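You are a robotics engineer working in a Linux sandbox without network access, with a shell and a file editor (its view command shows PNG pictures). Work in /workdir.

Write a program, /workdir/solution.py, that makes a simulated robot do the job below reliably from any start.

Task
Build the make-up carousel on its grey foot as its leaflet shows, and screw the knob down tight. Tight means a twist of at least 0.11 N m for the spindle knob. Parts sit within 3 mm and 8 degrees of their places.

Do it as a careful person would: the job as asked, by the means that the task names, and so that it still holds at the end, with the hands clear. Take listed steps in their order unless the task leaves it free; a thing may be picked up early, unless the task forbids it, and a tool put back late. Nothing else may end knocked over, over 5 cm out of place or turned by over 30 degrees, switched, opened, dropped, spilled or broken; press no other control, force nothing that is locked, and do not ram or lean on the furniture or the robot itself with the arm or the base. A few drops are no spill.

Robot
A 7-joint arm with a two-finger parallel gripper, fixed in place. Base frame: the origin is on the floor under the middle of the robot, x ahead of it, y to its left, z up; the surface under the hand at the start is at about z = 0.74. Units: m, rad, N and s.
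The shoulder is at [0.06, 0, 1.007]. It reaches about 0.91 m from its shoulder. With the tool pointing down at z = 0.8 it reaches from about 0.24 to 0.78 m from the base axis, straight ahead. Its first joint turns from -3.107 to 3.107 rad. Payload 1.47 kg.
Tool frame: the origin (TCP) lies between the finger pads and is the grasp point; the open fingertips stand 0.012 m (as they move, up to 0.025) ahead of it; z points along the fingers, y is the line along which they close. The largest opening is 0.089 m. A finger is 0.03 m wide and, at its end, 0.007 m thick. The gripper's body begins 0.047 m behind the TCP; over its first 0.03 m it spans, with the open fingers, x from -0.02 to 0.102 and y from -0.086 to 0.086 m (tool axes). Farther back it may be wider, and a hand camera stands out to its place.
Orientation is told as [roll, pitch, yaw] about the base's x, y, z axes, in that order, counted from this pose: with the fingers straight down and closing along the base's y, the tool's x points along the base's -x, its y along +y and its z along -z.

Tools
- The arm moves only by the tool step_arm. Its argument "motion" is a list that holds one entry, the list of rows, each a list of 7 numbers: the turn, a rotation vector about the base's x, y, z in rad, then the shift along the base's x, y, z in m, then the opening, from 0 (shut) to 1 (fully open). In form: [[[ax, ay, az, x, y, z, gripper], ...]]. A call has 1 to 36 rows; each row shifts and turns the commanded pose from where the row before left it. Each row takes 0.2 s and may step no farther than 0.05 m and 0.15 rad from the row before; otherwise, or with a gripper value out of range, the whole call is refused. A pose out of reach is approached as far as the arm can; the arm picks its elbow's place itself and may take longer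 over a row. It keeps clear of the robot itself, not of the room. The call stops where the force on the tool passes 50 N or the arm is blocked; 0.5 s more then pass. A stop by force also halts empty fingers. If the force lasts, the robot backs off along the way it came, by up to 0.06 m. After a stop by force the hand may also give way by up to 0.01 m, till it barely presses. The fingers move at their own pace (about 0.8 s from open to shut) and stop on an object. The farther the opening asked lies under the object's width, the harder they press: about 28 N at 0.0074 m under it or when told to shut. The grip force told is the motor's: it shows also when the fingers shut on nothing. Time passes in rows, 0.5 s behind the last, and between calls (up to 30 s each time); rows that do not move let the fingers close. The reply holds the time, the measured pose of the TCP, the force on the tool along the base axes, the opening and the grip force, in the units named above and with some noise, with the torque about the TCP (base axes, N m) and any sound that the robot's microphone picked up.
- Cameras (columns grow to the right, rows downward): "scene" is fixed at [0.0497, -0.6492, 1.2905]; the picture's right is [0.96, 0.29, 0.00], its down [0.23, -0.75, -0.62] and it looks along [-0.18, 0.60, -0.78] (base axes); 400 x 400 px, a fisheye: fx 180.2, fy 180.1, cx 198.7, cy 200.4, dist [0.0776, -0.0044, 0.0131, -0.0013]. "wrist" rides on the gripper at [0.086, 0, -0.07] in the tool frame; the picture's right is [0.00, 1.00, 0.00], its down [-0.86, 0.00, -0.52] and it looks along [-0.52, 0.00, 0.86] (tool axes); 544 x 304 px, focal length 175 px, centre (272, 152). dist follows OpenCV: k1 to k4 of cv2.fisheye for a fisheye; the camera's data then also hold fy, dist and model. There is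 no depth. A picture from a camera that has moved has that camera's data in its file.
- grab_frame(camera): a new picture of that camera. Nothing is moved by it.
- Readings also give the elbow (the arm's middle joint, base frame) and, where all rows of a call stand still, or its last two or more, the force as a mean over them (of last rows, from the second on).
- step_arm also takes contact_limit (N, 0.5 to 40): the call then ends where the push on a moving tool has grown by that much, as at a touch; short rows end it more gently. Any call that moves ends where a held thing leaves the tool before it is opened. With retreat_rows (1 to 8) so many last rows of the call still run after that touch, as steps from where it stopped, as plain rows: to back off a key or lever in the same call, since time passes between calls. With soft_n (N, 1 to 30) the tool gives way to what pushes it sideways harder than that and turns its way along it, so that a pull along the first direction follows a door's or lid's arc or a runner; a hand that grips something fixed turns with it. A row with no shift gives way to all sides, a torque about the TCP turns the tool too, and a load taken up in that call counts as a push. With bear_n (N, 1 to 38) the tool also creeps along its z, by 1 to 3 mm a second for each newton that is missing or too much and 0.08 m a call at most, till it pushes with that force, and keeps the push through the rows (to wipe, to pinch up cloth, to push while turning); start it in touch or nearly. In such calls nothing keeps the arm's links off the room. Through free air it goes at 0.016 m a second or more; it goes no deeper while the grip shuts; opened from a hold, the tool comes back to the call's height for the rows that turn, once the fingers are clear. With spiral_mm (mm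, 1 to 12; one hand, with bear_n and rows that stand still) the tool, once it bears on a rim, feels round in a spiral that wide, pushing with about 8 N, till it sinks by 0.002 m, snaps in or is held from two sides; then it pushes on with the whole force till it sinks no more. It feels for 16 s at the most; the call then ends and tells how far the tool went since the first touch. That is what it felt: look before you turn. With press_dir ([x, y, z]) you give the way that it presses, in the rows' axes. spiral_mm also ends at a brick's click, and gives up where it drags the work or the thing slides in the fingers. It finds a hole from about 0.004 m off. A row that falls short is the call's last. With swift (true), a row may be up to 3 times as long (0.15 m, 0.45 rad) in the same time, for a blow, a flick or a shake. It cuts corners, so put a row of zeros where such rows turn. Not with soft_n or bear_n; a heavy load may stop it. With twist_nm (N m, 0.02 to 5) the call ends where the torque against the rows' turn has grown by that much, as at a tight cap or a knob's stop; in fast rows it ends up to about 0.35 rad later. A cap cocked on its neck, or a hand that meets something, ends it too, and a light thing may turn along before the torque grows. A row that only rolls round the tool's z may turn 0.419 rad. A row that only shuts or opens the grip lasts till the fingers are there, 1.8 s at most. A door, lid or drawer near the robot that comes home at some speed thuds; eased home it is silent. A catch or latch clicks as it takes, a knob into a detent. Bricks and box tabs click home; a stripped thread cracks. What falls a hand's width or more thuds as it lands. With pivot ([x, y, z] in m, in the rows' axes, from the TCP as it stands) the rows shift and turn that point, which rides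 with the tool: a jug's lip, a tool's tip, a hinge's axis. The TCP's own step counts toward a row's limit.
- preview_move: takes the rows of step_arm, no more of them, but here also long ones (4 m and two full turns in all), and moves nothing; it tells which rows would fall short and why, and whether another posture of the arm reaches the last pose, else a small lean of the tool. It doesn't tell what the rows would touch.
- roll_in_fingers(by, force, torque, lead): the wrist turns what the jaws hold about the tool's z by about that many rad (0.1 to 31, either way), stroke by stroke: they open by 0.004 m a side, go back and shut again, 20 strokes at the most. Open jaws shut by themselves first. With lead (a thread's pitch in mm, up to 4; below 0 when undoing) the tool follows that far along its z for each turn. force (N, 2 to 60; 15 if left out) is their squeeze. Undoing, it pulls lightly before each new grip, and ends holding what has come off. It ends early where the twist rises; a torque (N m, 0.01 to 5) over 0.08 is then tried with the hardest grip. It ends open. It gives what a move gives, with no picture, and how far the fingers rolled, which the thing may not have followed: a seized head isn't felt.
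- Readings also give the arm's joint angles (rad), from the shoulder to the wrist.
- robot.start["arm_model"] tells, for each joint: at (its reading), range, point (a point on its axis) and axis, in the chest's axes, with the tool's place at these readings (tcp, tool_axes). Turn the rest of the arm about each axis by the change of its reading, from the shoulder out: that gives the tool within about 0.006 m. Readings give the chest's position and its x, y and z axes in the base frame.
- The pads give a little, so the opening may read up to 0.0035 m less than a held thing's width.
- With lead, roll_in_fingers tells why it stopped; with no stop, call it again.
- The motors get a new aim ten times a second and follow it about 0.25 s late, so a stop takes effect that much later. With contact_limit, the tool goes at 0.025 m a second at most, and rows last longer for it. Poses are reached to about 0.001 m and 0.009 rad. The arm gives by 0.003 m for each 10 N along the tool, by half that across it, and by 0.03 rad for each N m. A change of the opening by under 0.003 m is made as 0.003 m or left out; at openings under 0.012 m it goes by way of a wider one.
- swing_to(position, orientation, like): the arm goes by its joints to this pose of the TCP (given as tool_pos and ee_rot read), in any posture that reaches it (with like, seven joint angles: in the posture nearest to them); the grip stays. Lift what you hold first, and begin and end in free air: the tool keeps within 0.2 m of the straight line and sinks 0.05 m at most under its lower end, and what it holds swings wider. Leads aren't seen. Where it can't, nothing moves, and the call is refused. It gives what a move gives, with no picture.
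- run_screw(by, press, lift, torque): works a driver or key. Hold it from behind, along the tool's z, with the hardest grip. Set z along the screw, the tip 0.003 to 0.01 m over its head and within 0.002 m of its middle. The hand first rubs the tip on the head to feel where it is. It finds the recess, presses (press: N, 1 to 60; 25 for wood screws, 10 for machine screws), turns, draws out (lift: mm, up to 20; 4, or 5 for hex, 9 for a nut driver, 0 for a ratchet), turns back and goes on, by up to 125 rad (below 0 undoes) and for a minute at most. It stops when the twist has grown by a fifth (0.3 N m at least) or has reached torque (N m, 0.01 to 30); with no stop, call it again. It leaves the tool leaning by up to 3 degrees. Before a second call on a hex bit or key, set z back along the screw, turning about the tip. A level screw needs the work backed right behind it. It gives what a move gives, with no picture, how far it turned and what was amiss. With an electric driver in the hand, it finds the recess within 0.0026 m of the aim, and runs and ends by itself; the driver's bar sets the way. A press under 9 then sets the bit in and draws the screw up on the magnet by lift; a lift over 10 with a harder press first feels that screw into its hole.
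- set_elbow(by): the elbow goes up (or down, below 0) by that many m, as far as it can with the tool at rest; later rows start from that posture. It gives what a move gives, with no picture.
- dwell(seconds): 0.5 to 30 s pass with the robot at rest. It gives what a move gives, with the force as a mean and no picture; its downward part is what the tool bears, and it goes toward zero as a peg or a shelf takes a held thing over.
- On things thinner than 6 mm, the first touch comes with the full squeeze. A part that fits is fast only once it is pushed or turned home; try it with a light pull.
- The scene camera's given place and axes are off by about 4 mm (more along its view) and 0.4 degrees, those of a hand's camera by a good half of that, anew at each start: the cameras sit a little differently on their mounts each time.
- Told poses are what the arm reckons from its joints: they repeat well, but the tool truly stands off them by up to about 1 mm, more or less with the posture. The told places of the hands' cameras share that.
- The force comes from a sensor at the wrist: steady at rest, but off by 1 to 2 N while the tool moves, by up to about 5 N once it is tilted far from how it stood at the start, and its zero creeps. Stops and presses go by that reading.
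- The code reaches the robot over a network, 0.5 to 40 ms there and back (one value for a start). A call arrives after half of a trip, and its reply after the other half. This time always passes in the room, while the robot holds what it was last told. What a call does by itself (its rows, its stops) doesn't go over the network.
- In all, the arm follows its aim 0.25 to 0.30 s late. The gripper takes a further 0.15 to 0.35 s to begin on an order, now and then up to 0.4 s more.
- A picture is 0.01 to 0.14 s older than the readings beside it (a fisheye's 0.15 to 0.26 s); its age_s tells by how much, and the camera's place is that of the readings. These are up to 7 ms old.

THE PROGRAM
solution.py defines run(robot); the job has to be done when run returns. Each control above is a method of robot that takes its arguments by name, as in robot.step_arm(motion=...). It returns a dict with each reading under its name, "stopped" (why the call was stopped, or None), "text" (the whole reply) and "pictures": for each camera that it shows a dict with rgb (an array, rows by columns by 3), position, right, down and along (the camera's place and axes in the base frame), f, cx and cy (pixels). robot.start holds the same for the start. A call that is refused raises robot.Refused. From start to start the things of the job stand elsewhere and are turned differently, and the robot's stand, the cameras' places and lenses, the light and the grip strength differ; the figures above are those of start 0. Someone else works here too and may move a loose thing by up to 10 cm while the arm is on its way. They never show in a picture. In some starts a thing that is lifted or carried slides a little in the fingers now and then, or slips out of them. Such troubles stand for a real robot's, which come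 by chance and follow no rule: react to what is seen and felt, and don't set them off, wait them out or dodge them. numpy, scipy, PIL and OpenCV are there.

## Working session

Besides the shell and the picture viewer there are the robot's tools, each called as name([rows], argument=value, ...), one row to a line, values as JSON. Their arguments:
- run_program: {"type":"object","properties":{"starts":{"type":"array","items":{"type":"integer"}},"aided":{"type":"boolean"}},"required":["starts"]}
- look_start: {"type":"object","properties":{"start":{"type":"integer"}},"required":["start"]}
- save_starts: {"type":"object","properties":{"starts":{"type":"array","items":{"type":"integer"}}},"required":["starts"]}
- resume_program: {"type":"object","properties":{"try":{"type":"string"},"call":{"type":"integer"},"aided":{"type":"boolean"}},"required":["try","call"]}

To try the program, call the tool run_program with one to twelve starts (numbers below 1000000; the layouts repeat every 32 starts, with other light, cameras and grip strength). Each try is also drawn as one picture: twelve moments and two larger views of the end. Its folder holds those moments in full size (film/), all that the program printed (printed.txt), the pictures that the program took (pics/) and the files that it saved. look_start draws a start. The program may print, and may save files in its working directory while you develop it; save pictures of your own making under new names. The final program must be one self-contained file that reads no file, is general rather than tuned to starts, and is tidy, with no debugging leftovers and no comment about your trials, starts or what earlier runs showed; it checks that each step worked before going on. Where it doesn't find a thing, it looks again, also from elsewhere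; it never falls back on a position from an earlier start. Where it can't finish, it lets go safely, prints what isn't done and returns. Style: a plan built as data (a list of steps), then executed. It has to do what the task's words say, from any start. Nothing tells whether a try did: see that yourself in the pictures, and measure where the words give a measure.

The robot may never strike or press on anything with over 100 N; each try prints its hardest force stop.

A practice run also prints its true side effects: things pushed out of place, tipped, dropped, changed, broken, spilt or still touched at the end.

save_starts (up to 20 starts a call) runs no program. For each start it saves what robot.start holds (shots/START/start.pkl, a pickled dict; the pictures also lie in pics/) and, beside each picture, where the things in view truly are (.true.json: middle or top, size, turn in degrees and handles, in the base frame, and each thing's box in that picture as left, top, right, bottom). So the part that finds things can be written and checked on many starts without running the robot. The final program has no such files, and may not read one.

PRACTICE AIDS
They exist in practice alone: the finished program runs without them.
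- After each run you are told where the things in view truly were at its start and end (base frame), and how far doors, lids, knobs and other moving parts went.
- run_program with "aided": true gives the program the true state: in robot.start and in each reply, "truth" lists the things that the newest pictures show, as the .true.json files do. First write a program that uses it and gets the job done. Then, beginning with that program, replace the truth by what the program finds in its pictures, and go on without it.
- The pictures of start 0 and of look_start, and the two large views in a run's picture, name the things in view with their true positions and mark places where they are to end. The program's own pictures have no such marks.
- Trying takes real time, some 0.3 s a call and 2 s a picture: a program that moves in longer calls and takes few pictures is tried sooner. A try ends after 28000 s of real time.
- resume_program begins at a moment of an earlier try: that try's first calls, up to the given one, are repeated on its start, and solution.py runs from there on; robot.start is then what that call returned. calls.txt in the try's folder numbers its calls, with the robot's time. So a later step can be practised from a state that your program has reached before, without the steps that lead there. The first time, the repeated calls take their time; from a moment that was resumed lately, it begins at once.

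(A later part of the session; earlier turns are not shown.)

```bash
cd /workdir; cat src/a_base.py src/b_arm.py src/c_shapes.py
```

```text
from dataclasses import dataclass
from functools import cached_property, lru_cache
from typing import Callable, NamedTuple

import cv2
import numpy as np
from scipy import ndimage
from scipy.spatial.transform import Rotation

# Lengths are in millimetres and angles in radians, except in the calls to the robot.
TABLE = 740.0
SHOULDER = np.array([60.0, 0.0, 1007.0])
UP = np.array([0.0, 0.0, 1.0])
FINGERS_DOWN = np.diag([-1.0, 1.0, -1.0])
FULL_OPENING = 89.0


class Trouble(Exception):
    """A step did not go as planned."""


def wrap(angle, period=2 * np.pi):
    return (angle + period / 2) % period - period / 2


def unit(vector):
    return vector / np.linalg.norm(vector, axis=-1, keepdims=True)


def turn(vector):
    return Rotation.from_rotvec(vector).as_matrix()


def turn_vector(matrix):
    return Rotation.from_matrix(matrix).as_rotvec()


def spin(angle):
    c, s = np.cos(angle), np.sin(angle)
    return np.array([[c, -s, 0.0], [s, c, 0.0], [0.0, 0.0, 1.0]])


def toward(angle):
    return np.array([np.cos(angle), np.sin(angle), 0.0])


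def bearing(vector):
    return float(np.arctan2(vector[1], vector[0]))


def apart(a, b):
    """Distance between two points, seen from above."""
    return float(np.hypot(a[0] - b[0], a[1] - b[1]))


def azimuth(point):
    return bearing(np.asarray(point)[:2] - SHOULDER[:2])


def swing_between(a, b):
    """The rotation vector that takes the direction a onto b by the shortest way."""
    axis = np.cross(a, b)
    size = np.linalg.norm(axis)
    return axis * (np.arctan2(size, a @ b) / size if size > 1e-9 else 0.0)


class Pose:
    """A place p and axes R; poses are chained with @ and applied to points by calling them."""

    def __init__(self, p=(0, 0, 0), R=None):
        self.p = np.array(p, float)
        self.R = np.eye(3) if R is None else np.array(R, float)

    def __matmul__(self, other):
        return Pose(self.p + self.R @ other.p, self.R @ other.R)

    def __call__(self, points):
        return np.asarray(points, float) @ self.R.T + self.p

    def inverse(self):
        return Pose(-self.R.T @ self.p, self.R.T)

    def shifted(self, by):
        return Pose(self.p + by, self.R)

    def raised(self, by):
        return self.shifted(by * UP)

    def between(self, other, share):
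        return Pose(self.p + share * (other.p - self.p), turn(share * turn_vector(other.R @ self.R.T)) @ self.R)

    def at_height(self, z):
        return Pose([self.p[0], self.p[1], z], self.R)

    @property
    def yaw(self):
        return bearing(self.R[:, 0])

    @property
    def tilt(self):
        return float(np.arccos(np.clip(self.R[2, 2], -1, 1)))


def standing(place, yaw=0.0, z=TABLE):
    return Pose([place[0], place[1], z], spin(yaw))


def hand_axes(heading, pitch=0.0, roll=0.0):
    """Tool axes with the camera looking along heading; pitch swings the fingertips that way."""
    return spin(heading) @ turn([0, -pitch, 0]) @ turn([roll, 0, 0]) @ FINGERS_DOWN


def heading_and_lean(R):
    lean = swing_between(-UP, R[:, 2])
    return bearing(-(turn(-lean) @ R)[:, 0]), lean


def tool_pose(reply):
    return Pose(1000 * np.array(reply["tool_pos"]), Rotation.from_euler("xyz", reply["ee_rot"]).as_matrix() @ FINGERS_DOWN)


# ---------------------------------------------------------------- the arm

ROW_SHIFT, ROW_TURN, MOST_ROWS = 45.0, 0.14, 36
HAND_LENGTH, WRIST_OFFSET, ARM_REACH, ARM_FOLDED = 247.0, 76.0, 640.0, 100.0


def line(start, goal, stride=ROW_SHIFT):
    """Poses on the straight way from start to goal, one for each row."""
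    angle = np.linalg.norm(turn_vector(goal.R @ start.R.T))
    count = int(max(1, np.ceil(np.linalg.norm(goal.p - start.p) / stride), np.ceil(angle / ROW_TURN)))
    return [start.between(goal, (k + 1) / count) for k in range(count)]


def twist(pose):
    """The camera's heading against the arm's, from 0 to 2 pi; the last joint's range ends at both."""
    return (heading_and_lean(pose.R)[0] - azimuth(pose.p)) % (2 * np.pi)


def polar(radius, side, z, R):
    return Pose(SHOULDER * [1, 1, 0] + radius * toward(side) + z * UP, R)


def arc(start, goal, first_twist):
    """Poses on a way round the shoulder on which the last joint stays within its range."""
    first, last = [np.r_[apart(pose.p, SHOULDER), azimuth(pose.p), pose.p[2], angle, spin(-azimuth(pose.p)) @ heading_and_lean(pose.R)[1]]
                   for pose, angle in ((start, first_twist), (goal, twist(goal)))]
    poses = [start]
    count = int(1 + max(abs(last - first) / [40, 40 / max(first[0], last[0]), 40, 0.12, 0.12, 0.12, 0.12]))
    for k in range(count):
        radius, side, z, angle, *lean = first + (k + 1) / count * (last - first)
        poses += line(poses[-1], polar(radius, side, z, turn(spin(side) @ lean) @ hand_axes(side + angle)))
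    return poses[1:]


def wrist_place(pose):
    along = pose.R[:, 2]
    back = pose.p - HAND_LENGTH * along
    outward = toward(azimuth(back))
    return back - WRIST_OFFSET * unit(outward - (outward @ along) * along)


def spare_reach(pose):
    wrist = wrist_place(pose)
    outward = (wrist - SHOULDER) @ toward(azimuth(pose.p))
    return min(ARM_REACH - np.linalg.norm(wrist - SHOULDER), outward - ARM_FOLDED)


class Arm:
    """Moves the tool and keeps track of its commanded pose (aim) and its measured pose."""

    def __init__(self, robot):
        self.robot = robot
        self.note(robot.start)
        self.aim, self.jaws = self.pose, FULL_OPENING

    def note(self, reply):
        self.reply = reply
        self.pose = tool_pose(reply)
        self.force = np.array(reply.get("mean force", reply["wrist_force"]))
        self.opening = 1000 * reply["opening"]

    @property
    def twist(self):
        by_joint = np.pi - self.reply["joint angles"][6]
        return by_joint + wrap(twist(self.aim) - by_joint)

    def rows(self, poses):
        return [[[*map(float, turn_vector(b.R @ a.R.T)), *map(float, (b.p - a.p) / 1000), self.jaws / FULL_OPENING]
                 for a, b in zip([self.aim, *poses], poses)]]

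    def follow(self, poses, **options):
        """Goes through the poses, one a row; tells whether the last one was reached."""
        for first in range(0, len(poses), MOST_ROWS):
            part = poses[first:first + MOST_ROWS]
            self.note(self.robot.step_arm(motion=self.rows(part), **options))
            if "on the row's line" in self.reply["text"]:
                way = part[-1].p - self.aim.p
                self.aim = self.aim.between(part[-1], np.clip((self.pose.p - self.aim.p) @ way / max(way @ way, 1e-9), 0, 1))
                return False
            if self.reply["stopped"] or "out of reach" in self.reply["text"]:
                self.aim = self.pose
                return False
            self.aim = part[-1]
        return True

    def swing(self, goal):
        """Goes by the joints to the goal, with the elbow up; tells whether the robot agreed to."""
        like = [azimuth(wrist_place(goal)), 0.0, 0.0, 1.9, 0.0, 1.2, np.pi - twist(goal)]
        angles = Rotation.from_matrix(goal.R @ FINGERS_DOWN).as_euler("xyz")
        try:
            self.note(self.robot.swing_to(position=(goal.p / 1000).tolist(), orientation=angles.tolist(), like=list(map(float, like))))
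        except self.robot.Refused:
            return False
        self.aim = self.pose
        return not self.reply["stopped"]

    def straighten(self):
        """Brings the elbow back up where it has drifted aside; for free air only."""
        if abs(self.reply["joint angles"][2]) > 0.45:
            self.swing(self.aim)

    def go(self, poses):
        """A move through free air; what the arm then reads corrects the aim a little."""
        if not self.follow(poses + poses[-1:] * 2):
            raise Trouble(self.reply["stopped"] or "a pose was out of reach")
        self.aim = self.aim.between(self.pose, 0.4)

    def go_straight(self, goal, stride=ROW_SHIFT):
        self.go(line(self.aim, goal, stride))

    def feel(self, goal, limit, stride=2.0):
        """A slow, straight move that ends at a touch; tells whether the goal was reached."""
        return self.follow(line(self.aim, goal, stride), contact_limit=limit)

    def rest(self):
        self.follow([self.aim] * 3)

    def set_jaws(self, opening):
        self.jaws = float(opening)
        self.rest()


# ---------------------------------------------------------------- the shapes of the parts and of the hand

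def ring(radius, z, middle=(0, 0)):
    count = int(np.clip(2.2 * radius, 16, 120))
    angles = np.arange(count) * 2 * np.pi / count
    c, s, zero = np.cos(angles), np.sin(angles), np.zeros(count)
    return np.c_[middle[0] + radius * c, middle[1] + radius * s, zero + z, -s, c, zero]


def stroke(a, b):
    a, b = np.array(a, float), np.array(b, float)
    length = np.linalg.norm(b - a)
    steps = np.linspace(1.5, length - 1.5, int(max(3, length / 2.5)))[:, None]
    return np.c_[a + steps * unit(b - a), np.tile(unit(b - a), (len(steps), 1))]


def repeated(count, edges, first=0.0):
    spins = [spin(first + k * 2 * np.pi / count) for k in range(count)]
    return [np.c_[edge[:, :3] @ R.T, edge[:, 3:] @ R.T] for R in spins for edge in edges]


def tube(points, inner, outer, low, high):
    radius = np.hypot(points[..., 0], points[..., 1])
    return (radius >= inner) & (radius < outer) & (points[..., 2] > low) & (points[..., 2] < high)


def folded(points, count, first=0.0):
    """Points turned into the sector about +x of a shape with count equal sectors."""
    angle = wrap(np.arctan2(points[..., 1], points[..., 0]) - first, 2 * np.pi / count)
    radius = np.hypot(points[..., 0], points[..., 1])
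    return np.stack([radius * np.cos(angle), radius * np.sin(angle), points[..., 2]], -1)


class Shape:
    """A part's solid, its sharp edges (point and tangent) and its round walls (radius, low, high)."""

    def __init__(self, name, material, radius, height, order, solid, edges, walls=()):
        self.name, self.material, self.radius, self.height = name, material, radius, height
        self.order, self.solid, self.walls = order, solid, walls
        self.edges = np.vstack(edges) if edges else np.zeros((0, 6))
        span = np.arange(-radius + 0.5, radius, 2.0)
        lattice = np.stack(np.meshgrid(span, span, np.arange(0.5, height, 2.0)), -1)
        filled = solid(lattice)
        self.cloud = lattice[filled & ~ndimage.binary_erosion(filled)]

    def outline(self, eye):
        """All edges that may show from the point eye, in the shape's axes."""
        edges = [self.edges]
        for radius, low, high in self.walls:
            spread = np.arccos(min(1.0, radius / max(np.hypot(eye[0], eye[1]), 1e-6)))
            for side in (bearing(eye) - spread, bearing(eye) + spread):
                edges.append(stroke(radius * toward(side) + low * UP, radius * toward(side) + high * UP))
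        return np.vstack(edges)


class Sphere(Shape):
    def outline(self, eye):
        middle = self.radius * UP
        R = turn(swing_between(UP, unit(eye - middle)))
        circle = ring(self.radius, 0.0)
        return np.c_[circle[:, :3] @ R.T + middle, circle[:, 3:] @ R.T]


@dataclass(eq=False)
class Thing:
    shape: Shape
    pose: Pose

    def carried_by(self, pose):
        return Thing(self.shape, pose @ self.pose)

    @property
    def middle(self):
        return self.pose(self.shape.height / 2 * UP)


def inside(shape, points):
    near = (np.abs(points[..., :2]).max(-1) < shape.radius) & (points[..., 2] > 0) & (points[..., 2] < shape.height)
    near[near] = shape.solid(points[near])
    return near


PLATE, SEAT_TOP, SEAT_CIRCLE, SPINDLE_STEP, SPINDLE_TOP = 9.0, 20.0, 48.0, 134.0, 144.0
DISH_FLOOR, COLUMN_SHOULDER, GROOVE_ROOT, DECK_FLOOR, HOLE_CIRCLE, CUP_STEP = 3.8, 85.2, 9.0, 4.9, 44.0, 20.0
DIVIDER_OUTLINE = np.array([(-35.8, 0), (35.7, 0), (35.7, 32.8), (21.3, 52.1), (4, 59.6), (-35.8, 59.7)], float)

FOOT = Shape(
    "foot", "pale", 70.0, SPINDLE_TOP, 6,
    lambda P: (tube(P, 0, 70, 0, PLATE) | tube(P, 0, 5, 0, SPINDLE_STEP) | tube(P, 0, 4, 0, SPINDLE_TOP)
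               | tube(folded(P, 6) - [SEAT_CIRCLE, 0, 0], 9.4, 11.2, 0, SEAT_TOP)),
    [ring(70.1, PLATE), ring(69.8, 1.8)] + repeated(6, [ring(r, z, (SEAT_CIRCLE, 0)) for r, z in ((9.4, 20.6), (11.2, 19.6))]),
    [(5, PLATE, SPINDLE_STEP), (4, SPINDLE_STEP, SPINDLE_TOP)])
BALL = Sphere("ball", "steel", 8.0, 16.0, 0, lambda P: np.linalg.norm(P - 8 * UP, axis=-1) < 8, [])
DISH = Shape(
    "dish", "green", 85.0, 24.0, 0,
    lambda P: tube(P, 5.3, 85, 0, DISH_FLOOR) | tube(P, 82, 85, 0, 24),
    [ring(85, 23.6), ring(82, 23.6), ring(82.1, DISH_FLOOR), ring(84.6, 1.3), ring(5.2, DISH_FLOOR), ring(5.5, 0.3)])
COLUMN = Shape(
    "column", "pale", 20.0, 91.0, 4,
    lambda P: ((tube(P, 5.3, 20, 0, COLUMN_SHOULDER) & ((np.abs(P[..., :2]).min(-1) > 2.2) | tube(P, 0, GROOVE_ROOT, 0, 91)))
               | (tube(P, 5.3, 20, 0, 91) & (np.abs(P[..., :2]).max(-1) < 8.5))),
    [edge[np.abs(edge[:, :2]).min(1) > 3.5] for edge in (ring(20, COLUMN_SHOULDER), ring(20, 0))] + [ring(5.3, 91)]
    + repeated(4, [stroke((8.5, -8.5, 91), (8.5, 8.5, 91))]
               + [stroke((GROOVE_ROOT, y, COLUMN_SHOULDER), (20, y, COLUMN_SHOULDER)) for y in (-2.2, 2.2)]
               + [stroke((19.9, y, 0), (19.9, y, COLUMN_SHOULDER)) for y in (-2.2, 2.2)]),
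    [(20, 0, COLUMN_SHOULDER)])
DIVIDER = Shape(
    "divider", "pale", 36.0, 60.0, 1,
    lambda P: ((np.abs(P[..., 0]) < 36) & (np.abs(P[..., 1]) < 2) & (P[..., 2] > 0)
               & (P[..., 2] < np.interp(P[..., 0], *DIVIDER_OUTLINE[:1:-1].T))),
    [stroke((a[0], y, a[1]), (b[0], y, b[1])) for a, b in zip(DIVIDER_OUTLINE, np.roll(DIVIDER_OUTLINE, -1, 0)) for y in (-2, 2)]
    + [stroke((x, -2.5, z), (x, 2.5, z)) for x, z in DIVIDER_OUTLINE])
DECK = Shape(
    "deck", "green", 70.0, 16.0, 4,
    lambda P: (tube(P, 66.3, 69.5, 0, 16)
               | (tube(P, 0, 69.5, 0, DECK_FLOOR) & (np.abs(P[..., :2]).max(-1) > 8.8)
                  & ~tube(folded(P, 4, np.pi / 4) - [HOLE_CIRCLE, 0, 0], 0, 17, 0, 16))),
    [ring(69.5, 15.7), ring(66.3, 15.9), ring(66.4, DECK_FLOOR), ring(69.3, 0.3)]
    + repeated(4, [ring(16.85, z, (HOLE_CIRCLE, 0)) for z in (0.3, DECK_FLOOR)], np.pi / 4)
    + repeated(4, [stroke((8.8, -8.8, z), (8.8, 8.8, z)) for z in (0, DECK_FLOOR)]))
COLLAR = Shape(
    "collar", "black", 13.7, 10.0, 0, lambda P: tube(P, 5.9, 13.7, 0, 9.6),
    [ring(13.7, 9.6), ring(13.6, 0.2), ring(6, 9.8)], [(13.7, 0, 9.6)])
KNOB = Shape(
    "knob", "brass", 15.0, 27.0, 0,
    lambda P: tube(P, 0, 8, 0, 10) | tube(P, 0, np.minimum(14.8, 39 - P[..., 2]), 10, 27),
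    [ring(12, 26.9), ring(14.8, 23.7), ring(14.6, 10.7), ring(8.4, 0)], [(14.8, 10, 24), (8, 0, 10)])
CUP = Shape(
    "cup", "pink", 19.2, 45.0, 0,
    lambda P: tube(P, 13 * (P[..., 2] > 3), 14.5 + 0.09 * P[..., 2], 0, CUP_STEP + 2) | tube(P, 16.5, 19.1, CUP_STEP, 44.7),
    [ring(19.2, 44.5), ring(16.6, 44.8), ring(19.1, CUP_STEP), ring(14.5, 0.5)], [(19.1, CUP_STEP, 45)])
FINGERS = Shape(  # wide open, counted from 20 mm behind the TCP
    "fingers", "black", 60.0, 32.0, 0,
    lambda P: (np.abs(P[..., 0] - 0.6) < 14.4) & (np.abs(np.abs(P[..., 1]) - 48.2) < 3.8) & (P[..., 2] < 30.9),
    [stroke(np.multiply(a, (1, side, 1)), np.multiply(b, (1, side, 1))) for side in (-1, 1) for a, b in (
        ((15, 45.5, 31), (15, 52, 31)), ((11, 44.4, 30.7), (-12, 44.4, 30.7)), ((-13.8, 44.4, 30), (-13.8, 44.4, 10)), ((15, 52, 30), (15, 52, 14)))])


def fingertip(opening):
    """How far the fingertips stand ahead of the TCP; they swing on links 55 mm long."""
    return np.sqrt(55.0 ** 2 - (opening / 2 - 9) ** 2) - 30.0


def hand_blocks(opening):
    """The hand as blocks in the tool's axes, each between two rectangles (x0, x1, y0, y1, z)."""
    pad, tip = opening / 2, fingertip(opening)
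    knuckle = 58 + 0.32 * opening
    finger = [(-15, 15, pad, pad + 7, tip), (-15, 15, pad, pad + 9, tip - 28), (-16, 16, pad + 1, pad + 16, tip - 42),
              (-18, 18, pad + 2, pad + 33, tip - 56), (-18, 18, pad, knuckle, tip - 65), (-20, 20, 10, knuckle, -80)]
    mirrored = [(x0, x1, -y1, -y0, z) for x0, x1, y0, y1, z in finger]
    body = [(-20, 20, -30, 30, -46), (-28, 28, -56, 56, -76), (-28, 28, -56, 56, -102), (-42, 42, -52, 52, -112), (-48, 48, -48, 48, -290)]
    plug = [(-58, -20, -22, 22, -78), (-58, -20, -22, 22, -130)]
    camera = [(84, 102, -22, 22, -62), (68, 110, -22, 22, -76), (68, 110, -22, 22, -104), (30, 110, -22, 22, -112), (30, 110, -22, 22, -130)]
    return [pair for chain in (finger, mirrored, body, plug, camera) for pair in zip(chain, chain[1:])]


def block_points(block, spacing):
    """Points on the faces of a block; its corners alone where the spacing is wide."""
    a, b = np.array(block, float)
    sizes = np.array([max(a[1] - a[0], b[1] - b[0]), max(a[3] - a[2], b[3] - b[2]), abs(a[4] - b[4])])
    steps = np.stack(np.meshgrid(*[np.linspace(0, 1, int(np.ceil(size / spacing)) + 1) for size in sizes]), -1).reshape(-1, 3)
    u, v, w = steps[((steps == 0) | (steps == 1)).any(1)].T
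    x0, x1, y0, y1, z = (a + w[:, None] * (b - a)).T
    return np.c_[x0 + u * (x1 - x0), y0 + v * (y1 - y0), z]
```

```bash
cd /workdir; cat src/d_vision.py
```

```text
# ---------------------------------------------------------------- pictures, and fitting shapes to their edges

def camera_pose(picture):
    axes = np.c_[picture["right"], picture["down"], picture["along"]]
    return Pose(1000 * np.array(picture["position"]), Rotation.from_matrix(axes).as_matrix())


def tones(rgb):
    """Red and blue against green, and brightness, as logarithms: shade changes the last alone."""
    red, green, blue = np.moveaxis(np.log(np.asarray(rgb, np.float32) + 8), -1, 0)
    return np.stack([red - green, blue - green, green], -1)


def step(value, low, high):
    return np.clip((value - low) / (high - low), 0, 1)


class Colour:
    """The tones of a picture's pixels against those of the table, and tests for the materials on it."""

    def __init__(self, rgb, wood):
        smooth = cv2.GaussianBlur(rgb.astype(np.float32), (0, 0), 0.8)
        self.red, self.blue, self.light = np.moveaxis(tones(smooth) - wood, -1, 0)
        warm = self.red + 0.45 * np.maximum(self.blue, -0.05)
        self.warm = np.where(smooth[..., 0] > 243, np.maximum(warm, 0), warm)
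        self.glare = step(smooth[..., 1], 225, 245) * step(self.light, 0.2, 0.3)
        self.lit = step(self.light, -1.9, -1.5)
        self.neutral = step(-np.abs(self.warm + 0.07), -0.17, -0.12)

    def wood(self):
        return step(-np.abs(self.warm), -0.11, -0.07) * step(-self.blue, -0.17, -0.11) * step(self.blue, -0.33, -0.25) * step(self.light, -1.2, -0.9)

    def brown(self):
        return step(self.warm, 0.0, 0.05) * step(-self.blue, -0.28, -0.2) * step(self.blue, -0.1, -0.02) * step(-self.light, 0.2, 0.4) * self.lit

    def green(self):
        return step(-self.red, 0.33, 0.45) * step(-self.blue, -0.36, -0.28) * self.lit

    def pink(self):
        return step(self.warm, 0.1, 0.2) * step(self.blue, 0.18, 0.28)

    def grey(self):
        return step(self.blue, 0.14, 0.24) * step(-self.blue, -0.52, -0.44) * self.neutral * self.lit

    def white(self):
        return step(self.blue, 0.1, 0.2) * self.neutral * step(self.light, -0.15, 0.12)

    def black(self):
        return step(self.blue, 0.04, 0.14) * step(-self.warm, -0.15, -0.08) * step(-self.light, 0.25, 0.55)

    def brass(self):
        return np.maximum(step(-self.blue, 0.14, 0.3) * self.lit, self.glare)

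    def steel(self):
        return 5 * np.clip(0.6 * self.blue - self.red, -0.1, 0.22)

    def greenish(self):
        return step(-self.red - 0.75 * np.maximum(self.blue, 0), 0.08, 0.28)

    def pinkish(self):
        return step(self.warm, 0.12, 0.22) * step(self.blue, 0.0, 0.1)

    def pale(self):
        return step(self.blue, 0.03, 0.13) * step(-self.blue, -0.52, -0.44) * step(self.red + 0.75 * self.blue, -0.4, -0.2) * (1 - self.pinkish())

    def dark(self):
        return np.maximum(self.pale() * step(-self.light, 0.25, 0.55), step(-self.light, 1.1, 1.5))

    def yellowish(self):
        return np.maximum(step(-self.blue, 0.12, 0.26), self.glare)


# Lenient tests, which a material passes on all its faces, also in shade.
MAY_BE = {"green": Colour.greenish, "pink": Colour.pinkish, "pale": Colour.pale, "black": Colour.dark, "brass": Colour.yellowish, "steel": Colour.pale}


class Camera:
    """What is learnt about the hand's camera: its true seat on the mount and the table's colour in it."""

    def __init__(self, reply):
        self.mount = tool_pose(reply).inverse() @ camera_pose(reply["pictures"]["wrist"])
        self.seat = Pose()
        self.wood_samples = []
        self.wood = np.array([0.2, -0.33, 5.1], np.float32)

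    def learn_wood(self, rgb):
        seen = tones(rgb[:170:3, ::3]).reshape(-1, 3)
        red, blue, light = seen.T
        self.wood_samples.append(seen[(red > 0) & (red < 0.36) & (blue < -0.15) & (blue > -0.55) & (light > 4.7)])
        samples = np.vstack(self.wood_samples)
        if len(samples) > 300:
            self.wood = np.median(samples, 0)


class View:
    """One picture of the hand's camera."""

    def __init__(self, reply, camera):
        picture = reply["pictures"]["wrist"]
        self.camera, self.opening, self.rgb = camera, 1000 * reply["opening"], np.asarray(picture["rgb"])
        self.focal, self.centre = picture["f"], np.array([picture["cx"], picture["cy"]]) - 0.5
        self.tool = Pose(tool_pose(reply).p, camera_pose(picture).R @ camera.mount.R.T)
        smooth = cv2.GaussianBlur(self.rgb.astype(np.float32), (0, 0), 0.6)
        self.signal = smooth @ np.float32([[0.3, 1.2, 0], [0.5, -1.2, -1.2], [0.2, 0, 1.2]]) / float(np.exp(camera.wood[2]))
        self.clear, self.images = self.past_the_hand(), {}

    @property
    def pose(self):
        return self.tool @ self.camera.mount @ self.camera.seat

    def past_the_hand(self):
        mask = np.zeros(self.rgb.shape[:2], np.uint8)
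        for block in hand_blocks(self.opening)[:10]:
            corners = self.project(self.tool(block_points(block, 1e3)))[0]
            cv2.fillConvexPoly(mask, cv2.convexHull(np.round(corners).astype(np.int32)), 1)
        mask[int(0.9 * len(mask)):] = 1
        return 1 - cv2.dilate(mask, np.ones((3, 3), np.uint8), borderType=cv2.BORDER_CONSTANT, borderValue=1)

    def project(self, points):
        local = self.pose.inverse()(points)
        depth = np.maximum(local[..., 2], 1.0)
        return local[..., :2] / depth[..., None] * self.focal + self.centre, depth

    def rays(self, pixels):
        return unit(np.c_[(pixels - self.centre) / self.focal, np.ones(len(pixels))] @ self.pose.R.T)

    def pick(self, image, pixels, mode=cv2.INTER_LINEAR):
        """The image's values at rows of pixels; zero outside of it."""
        pixels = np.clip(pixels, -9, 9999).astype(np.float32)
        values = cv2.remap(image, pixels.reshape(-1, pixels.shape[-2], 2), None, mode)
        return values.reshape(pixels.shape[:-1] + image.shape[2:])

    def shows(self, pixels):
        return self.pick(self.clear, pixels, cv2.INTER_NEAREST) > 0

    def image(self, test):
        """For each pixel, how well its colour passes the test."""
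        if test not in self.images:
            self.images[test] = test(Colour(self.rgb, self.camera.wood)).astype(np.float32)
        return self.images[test]

    def share(self, thing, test):
        """How well the colours where the thing should show pass the test; None where it is far off or out of view."""
        pixels = self.project(thing.pose(thing.shape.cloud))[0]
        shown = self.shows(pixels)
        if shown.mean() > 0.6 and np.linalg.norm(thing.middle - self.pose.p) < 450 + thing.shape.radius:
            return float(self.pick(self.image(test), pixels)[shown].mean())


def depths(eye, rays, thing):
    """How far each ray from the eye goes till it meets the thing."""
    shape, back = thing.shape, thing.pose.inverse()
    origin, rays, size = back(eye), rays @ back.R.T, np.hypot(shape.radius, shape.height / 2)
    offset = shape.height / 2 * UP - origin
    middle = rays @ offset
    near = offset @ offset - middle ** 2 < size ** 2
    steps = middle[near, None] + np.arange(-size, size, 1.5)
    hits = inside(shape, origin + steps[..., None] * rays[near, None]) & (steps > 0)
    result = np.full(len(rays), np.inf)
    result[near] = np.where(hits, steps, np.inf).min(1)
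    return result


class Trace:
    """The edges of a thing that a view shows, and on which of their sides its material should be seen."""
    SIDE = 1.5  # pixels

    def __init__(self, view, thing, others, most=400):
        self.view, eye = view, view.pose.p
        self.material = view.image(MAY_BE[thing.shape.material])
        edges = thing.shape.outline(thing.pose.inverse()(eye))
        if thing.shape is not FINGERS:
            edges = edges[view.shows(view.project(thing.pose(edges[:, :3]))[0])][::1 + len(edges) // (2 * most)]
        self.points, self.tangents = thing.pose(edges[:, :3]), edges[:, 3:] @ thing.pose.R.T
        pixels, normals = self.in_picture(Pose())[1:]
        things = [thing] + [other for other in others if other is not thing]
        rays = view.rays(np.vstack([pixels + side * self.SIDE * normals for side in (0, -1, 1)]))
        met = np.array([depths(eye, rays, other) for other in things]).reshape(len(things), 3, -1)
        alike = np.array([other.shape.material == thing.shape.material for other in things])
        keep = met[:, 0].min(0) > np.linalg.norm(self.points - eye, axis=1) - 1.5
        self.sides = (alike[met[:, 1:].argmin(0)] & np.isfinite(met[:, 1:].min(0)))[:, keep]
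        self.points, self.tangents = self.points[keep], self.tangents[keep]

    def __len__(self):
        return len(self.points)

    def in_picture(self, move):
        """The points after a move, their pixels and the edges' normals there."""
        points = move(self.points)
        pixels = self.view.project(points)[0]
        along = unit(self.view.project(points + 0.1 * self.tangents @ move.R.T)[0] - pixels + 1e-12)
        return points, pixels, np.c_[-along[:, 1], along[:, 0]]

    def agreement(self, pixels, normals):
        """How well the material lies on the right sides of edges at these pixels (any number for each point, points last)."""
        seen = [self.view.pick(self.material, pixels + side * self.SIDE * normals) for side in (-1, 1)]
        first, second = [0.2 + 0.8 * np.where(expected, share, 1 - share) for expected, share in zip(self.sides, seen)]
        return first * second

    def merits(self, shifts):
        """For each shift of the thing, the summed clearness of its edges."""
        view, (points, _, normals) = self.view, self.in_picture(Pose())
        pixels = view.project(points + shifts[:, None])[0]
        change = np.linalg.norm(view.pick(view.signal, pixels + 0.6 * normals) - view.pick(view.signal, pixels - 0.6 * normals), axis=-1)
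        return ((0.1 + np.sqrt(np.minimum(change, 0.3))) * self.agreement(pixels, normals) * view.shows(pixels)).sum(1)

    def match(self, move, reach):
        """For each point: how far off the picture's edge is (pixels), how clear it is, and how the pixel moves with the point."""
        view, (points, pixels, normals) = self.view, self.in_picture(move)
        offsets = np.arange(-reach - 1, reach + 1.01, 0.25)
        across = pixels + offsets[:, None, None] * normals
        profile = view.pick(view.signal, across, cv2.INTER_CUBIC)
        contrast = np.linalg.norm(profile[4:] - profile[:-4], axis=-1)
        before, here, after, offsets = contrast[:-2], contrast[1:-1], contrast[2:], offsets[3:-3]
        agreement = self.agreement(across[3:-3], normals)
        merit = (here > before) * (here >= after) * np.sqrt(here) * agreement * np.exp(-(offsets[:, None] / reach) ** 2)
        best = (merit.argmax(0), np.arange(len(points)))
        error = offsets[best[0]] + 0.125 * (before - after)[best] / np.minimum((before - 2 * here + after)[best], -1e-9)
        weight = here[best] ** 2 / (here[best] ** 2 + 0.07 ** 2) * agreement[best] * (merit[best] > 0)
        slope = np.c_[normals * view.focal, -(normals * (pixels - view.centre)).sum(1)] / view.project(points)[1][:, None]
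        return points, np.where(weight > 0, error, 0.0), weight, slope @ view.pose.R.T


def traces(views, things, others, most=400):
    every = [Trace(view, thing, [*things, *others], most) for view in views for thing in things]
    return [trace for trace in every if len(trace)]


def search(views, things, span, turns=(np.zeros(3),), others=(), axes=np.eye(3)):
    """The move (a shift within span along the first two axes, and one of the turns) after which the things' edges show best."""
    pivot = things[0].pose.p
    spacing = max(0.6, 0.7 * min(view.project(pivot[None])[1][0] / view.focal for view in views))
    steps = np.arange(-np.ceil(span / spacing), np.ceil(span / spacing) + 1) * spacing
    shifts = np.array([(x, y, 0) for x in steps for y in steps if np.hypot(x, y) <= span + spacing / 2]) @ axes.T
    best = (-1.0, Pose())
    for vector in turns:
        move = Pose(pivot, turn(vector)) @ Pose(-pivot)
        found = traces(views, [thing.carried_by(move) for thing in things], others, 150)
        merits = sum((trace.merits(shifts) for trace in found), np.zeros(len(shifts))) / (5 + sum(map(len, found)))
        if merits.max() > best[0]:
            best = (merits.max(), move.shifted(shifts[merits.argmax()]))
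    return best[1]


LEVEL = (5, 5, 1e-3, 1e-5, 1e-5, 0.2)
REACHES = (3, 2.5, 2, 1.5, 1.5, 1.2, 1.2)


def fit(views, bodies, slack=LEVEL, others=(), reaches=REACHES, frame=None, camera_slack=None):
    """Moves the bodies (each a list of things) onto their edges in the views.

    slack is the expected error of each pose: a shift and a turn in the axes of frame, about its origin.
    With camera_slack the camera moves on its mount too, and the wide open fingers count as well.
    Gives each body's move and the share of its edges that the pictures confirm.
    """
    camera, moves = views[0].camera, [Pose() for _ in bodies]
    stiffness = 1 / np.r_[np.tile(slack, len(bodies)), camera_slack or (1e-6,) * 6] ** 2
    frames = [frame or Pose(things[0].pose.p) for things in bodies]
    fingers = [Trace(view, Thing(FINGERS, view.tool @ Pose(-20 * UP)), ()) for view in views if camera_slack]
    moved = np.zeros(len(stiffness))
    for number, reach in enumerate(reaches):
        if number in (0, len(reaches) // 2):
            found = [(k, move.inverse(), trace) for k, move in enumerate(moves)
                     for trace in traces(views, [thing.carried_by(move) for thing in bodies[k]], others)]
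        matrix, vector, support = np.diag(stiffness), -stiffness * moved, np.zeros((len(bodies), 2))
        for k, back, trace in found + [(None, None, trace) for trace in fingers]:
            (points, error, weight, slope), eye = trace.match(Pose() if k is None else moves[k] @ back, reach), trace.view.pose
            rows = np.zeros((len(error), len(moved)))
            rows[:, -6:] = -np.c_[slope @ eye.R, np.cross(points - eye.p, slope) @ eye.R]
            if k is not None:
                rows[:, 6 * k:6 * k + 6] = np.c_[slope @ frames[k].R, np.cross(points - frames[k].p, slope) @ frames[k].R]
                support[k] += (weight * (np.abs(error) < 0.8)).sum(), len(error)
            weight = weight / (1 + (3 * error / reach) ** 2) ** 2 / (0.2 if k is None else 0.6) ** 2
            matrix += rows.T @ (rows * weight[:, None])
            vector += rows.T @ (weight * error)
        change = np.linalg.solve(matrix, vector)
        moved += change
        nudges = [Pose(part[:3], turn(part[3:])) for part in change.reshape(-1, 6)]
        moves = [about @ nudge @ about.inverse() @ move for about, nudge, move in zip(frames, nudges, moves)]
        if camera_slack:
            camera.seat = camera.seat @ nudges[-1]
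    return moves, support[:, 0] / np.maximum(support[:, 1], 12)
```

```bash
cd /workdir; cat src/e_scene.py src/f_grasp.py
```

```text
# ---------------------------------------------------------------- finding things on the table

RACK_FLOOR, RACK_TOP = 5.0, 16.0


class Grid:
    """Square cells over a piece of the table."""

    def __init__(self, middle, half, cell):
        self.cell, self.count = cell, 2 * int(half / cell) + 1
        self.corner = np.array(middle[:2], float) - cell * (self.count // 2)
        self.places = self.corner + cell * np.stack(np.meshgrid(*[np.arange(self.count)] * 2), -1)

    def cells(self, points):
        column, row = np.moveaxis(np.clip(np.round((points[..., :2] - self.corner) / self.cell).astype(int), 0, self.count - 1), -1, 0)
        return row, column

    def distances(self, point):
        return np.linalg.norm(self.places - point[:2], axis=-1)

    def lay(self, view, image, height):
        """The image as it lies on the level plane that high over the table."""
        plane = np.c_[[self.cell, 0, 0], [0, self.cell, 0], np.r_[self.corner, TABLE + height] - view.pose.p]
        local = view.pose.R.T @ plane
        lens = np.array([[view.focal, 0, view.centre[0]], [0, view.focal, view.centre[1]], [0, 0, 1]])
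        laid = cv2.warpPerspective(image.astype(np.float32), lens @ local, (self.count,) * 2, flags=cv2.INTER_LINEAR | cv2.WARP_INVERSE_MAP)
        steps = np.arange(self.count)
        return laid * (local[2, 0] * steps + local[2, 1] * steps[:, None] + local[2, 2] > 1)

    def agreed(self, views, test, height):
        """How much the views agree on a colour that passes the test at that height; near and steep views count most."""
        total = weight = 0.0
        for view in views:
            drop = max(view.pose.p[2] - TABLE - height, 1.0)
            share = self.lay(view, view.clear, height) * drop / np.hypot(self.distances(view.pose.p), drop) ** 3 * 400 ** 2
            total, weight = total + share * self.lay(view, view.image(test), height), weight + share
        return (total / (weight + 0.15)).astype(np.float32)

    def mean_over(self, values, region):
        """The mean of values over a region about each cell; the region is a test of x and y."""
        x, y = np.meshgrid(*[self.cell * np.arange(-int(110 / self.cell), int(110 / self.cell) + 1)] * 2)
        kernel = region(x, y).astype(np.float32)
        rim = min(np.flatnonzero(kernel.any(0) | kernel.any(1))[0], len(kernel) - 1 - np.flatnonzero(kernel.any(0) | kernel.any(1))[-1])
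        kernel = kernel[rim:len(kernel) - rim, rim:len(kernel) - rim]
        return cv2.filter2D(values, -1, kernel / kernel.sum())


def band(inner, outer, sector=None):
    def region(x, y):
        inside = (np.hypot(x, y) >= inner) & (np.hypot(x, y) <= outer)
        return inside if sector is None else inside & (np.abs(wrap(np.arctan2(y, x) - sector * np.pi / 4)) < 0.5)
    return region


def strip(yaw, x0, x1, y0, y1):
    def region(x, y):
        along, across = x * np.cos(yaw) + y * np.sin(yaw), y * np.cos(yaw) - x * np.sin(yaw)
        return (along >= x0) & (along <= x1) & (across >= y0) & (across <= y1)
    return region


# For each round part: its material, the height of its face, the ring that shows the material and the ring that does not.
FACES = {
    FOOT: (Colour.grey, 12, (0, 64), (76, 88)), DISH: (Colour.green, 12, (0, 80), (92, 102)), DECK: (Colour.green, 10, (0, 66), (76, 84)),
    CUP: (Colour.pink, 45, (0, 18), (25, 32)), COLUMN: (Colour.white, 86, (7, 18), (24, 31)), COLLAR: (Colour.black, 10, (6, 13), (18, 25)),
    KNOB: (Colour.brass, 25, (0, 12), (20, 27)), BALL: (Colour.steel, 11, (0, 5.5), (11, 17))}


def likeness(grid, views, shape):
    """For each cell, how much the views look as if the shape stood there, and with which yaw."""
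    wood = grid.agreed(views, Colour.wood, 0)
    if shape is DIVIDER:
        white, rack = grid.agreed(views, Colour.white, 65), grid.agreed(views, Colour.brown, RACK_TOP)
        yaws = np.arange(32) * np.pi / 16
        scores = [grid.mean_over(white, strip(yaw, -34, 8, -2.5, 2.5))
                  - np.maximum(grid.mean_over(white, strip(yaw, -34, 8, 8, 16)), grid.mean_over(white, strip(yaw, -34, 8, -16, -8)))
                  - 0.3 * grid.mean_over(white, strip(yaw, -54, -40, -3, 3)) for yaw in yaws]
        scores = [score * step(grid.mean_over(rack, strip(yaw, -40, 40, -18, 18)), 0.0, 0.25) for score, yaw in zip(scores, yaws)]
        return np.max(scores, 0), yaws[np.argmax(scores, 0)]
    material, height, inner, outer = FACES[shape]
    face = grid.agreed(views, material, height)
    round_it = np.sort([grid.mean_over(face, band(*outer, sector)) for sector in range(8)], 0)
    score = grid.mean_over(face, band(*inner)) - (round_it[-2:] if shape is BALL else round_it[-5:]).mean(0)
    on_table = step(grid.mean_over(wood, band(shape.radius + 6, shape.radius + 36)), 0.1, 0.35)
    return score * on_table, np.zeros(score.shape)


def disc(radius):
    return cv2.getStructuringElement(cv2.MORPH_ELLIPSE, (2 * radius + 1,) * 2)


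def table_top(grid, views):
    """The cells of the table: the rectangle about the largest stretch of wood."""
    patches, count = ndimage.label(ndimage.binary_opening(grid.agreed(views, Colour.wood, 0) > 0.5, np.ones((3, 3))))
    table = np.zeros(patches.shape, np.uint8)
    if count:
        largest = patches == 1 + np.bincount(patches.ravel())[1:].argmax()
        outline = cv2.boxPoints(cv2.minAreaRect(np.argwhere(largest)[:, ::-1].astype(np.float32)))
        cv2.fillConvexPoly(table, np.round(outline).astype(np.int32), 1)
    return table


def obstacle_heights(grid, views):
    """For each cell, the lowest height at which the views see past it, to the table or to a low wooden block."""
    heights = np.full((grid.count,) * 2, 300.0, np.float32)
    for level in (280, 250, 220, 200, 180, 160, 140, 120, 100, 85, 70, 55, 45, 35, 25, RACK_TOP):
        past = [(np.maximum(view.image(Colour.wood), view.image(Colour.brown)) > 0.5) * view.clear for view in views]
        heights[sum(grid.lay(view, image, level) for view, image in zip(views, past)) > 1.5] = level
    heights[(grid.agreed(views, Colour.wood, 0) > 0.5) & (grid.agreed(views, Colour.brown, RACK_TOP) < 0.3)] = 0
    return heights


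# ---------------------------------------------------------------- choosing poses for the hand

class Grip(NamedTuple):
    width: float  # of what lies between the pads
    play: float  # how much wider the jaws stand on the way in
    squeeze: float  # how much narrower they are told to shut
    level: float  # the height of the gripped spot on the part
    depth: float  # how far the fingertips reach below that spot
    rim: float = 0.0  # the radius of the wall, for parts that are taken by their wall


GRIPS = {
    BALL: Grip(16, 14, 9, 8, 6), DISH: Grip(3, 15, 3, 16, 9, 83.5), COLUMN: Grip(39, 18, 9, 73, 15),
    DIVIDER: Grip(4, 14, 4, 48, 12), DECK: Grip(3, 14, 3, 12, 5, 67.9), COLLAR: Grip(27.5, 16, 9, 6, 4.2),
    KNOB: Grip(29.6, 16, 9, 18, 8), CUP: Grip(38, 16, 9, 36, 11)}
HEADINGS = np.arange(24) * np.pi / 12
PITCHES = np.radians([0, -12, 12, -24, 24, -36, 36, -46, 46, -56])
MARGINS, CRAMPED = (2, 4, 8, 12, 18), (np.inf, 8.0, 3.0, 1.0, 0.3, 0.0)
CARRY_HEIGHT = 175.0


def grasps(thing, pitch):
    """The tool poses that take the thing with the fingers swung by pitch."""
    grip, sine = GRIPS[thing.shape], abs(np.sin(pitch))
    inset = min(15.0, grip.depth / max(2 * sine, 1e-6))
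    pad = [np.sign(pitch) * (15 - inset), 0, fingertip(grip.width) - (grip.depth - inset * sine) / np.cos(pitch)]
    for heading in thing.pose.yaw + (HEADINGS[::12] if thing.shape is DIVIDER else HEADINGS):
        R = hand_axes(heading, pitch)
        for side in (-1, 1) if grip.rim else (0,):
            yield Pose(thing.pose(grip.level * UP) + side * grip.rim * R[:, 1] - R @ pad, R)


@lru_cache
def hand_points(*openings):
    blocks = {block for opening in openings for block in hand_blocks(opening)}
    return np.vstack([block_points(block, 5.0 if block[1][4] > -150 else 10.0) for block in blocks])


def forearm_points(pose):
    wrist = wrist_place(pose)
    along = unit(SHOULDER - wrist)
    across = unit(np.cross(along, UP))
    distance, angle = [values.reshape(-1, 1) for values in np.meshgrid(np.arange(-50, 250, 10.0), np.linspace(-1.5, 1.5, 17))]
    return wrist + distance * along + 62 * (np.sin(angle) * across - np.cos(angle) * UP)


class Room:
    """How high all that stands on the table is, as it is and widened by each of the margins."""

    def __init__(self, grid, ground, things):
        self.grid, heights = grid, ground.copy()
        for thing in things:
            points = thing.pose(thing.shape.cloud)
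            np.maximum.at(heights, grid.cells(points), points[:, 2] + 1 - TABLE)
        self.widened = [cv2.dilate(heights, disc(round(margin / grid.cell))) for margin in MARGINS]

    def gap(self, points):
        """By how many of the margins the points stay clear."""
        cells, above = self.grid.cells(points), points[:, 2] - TABLE
        return sum(bool((heights[cells] < above).all()) for heights in self.widened)

    def cost(self, pose, hand, top):
        """How awkward it is for the hand to come straight down to the pose from the height top."""
        spare, angle = min(spare_reach(pose), spare_reach(pose.at_height(top))), abs(twist(pose) - np.pi)
        if spare < 0 or angle > 2.95:
            return np.inf
        cramped = CRAMPED[self.gap(np.vstack([pose(hand), forearm_points(pose)]))]
        return cramped + 0.15 * angle + 3 * max(0.0, angle - 2.6) + 0.1 * max(0.0, 15 - spare)
```

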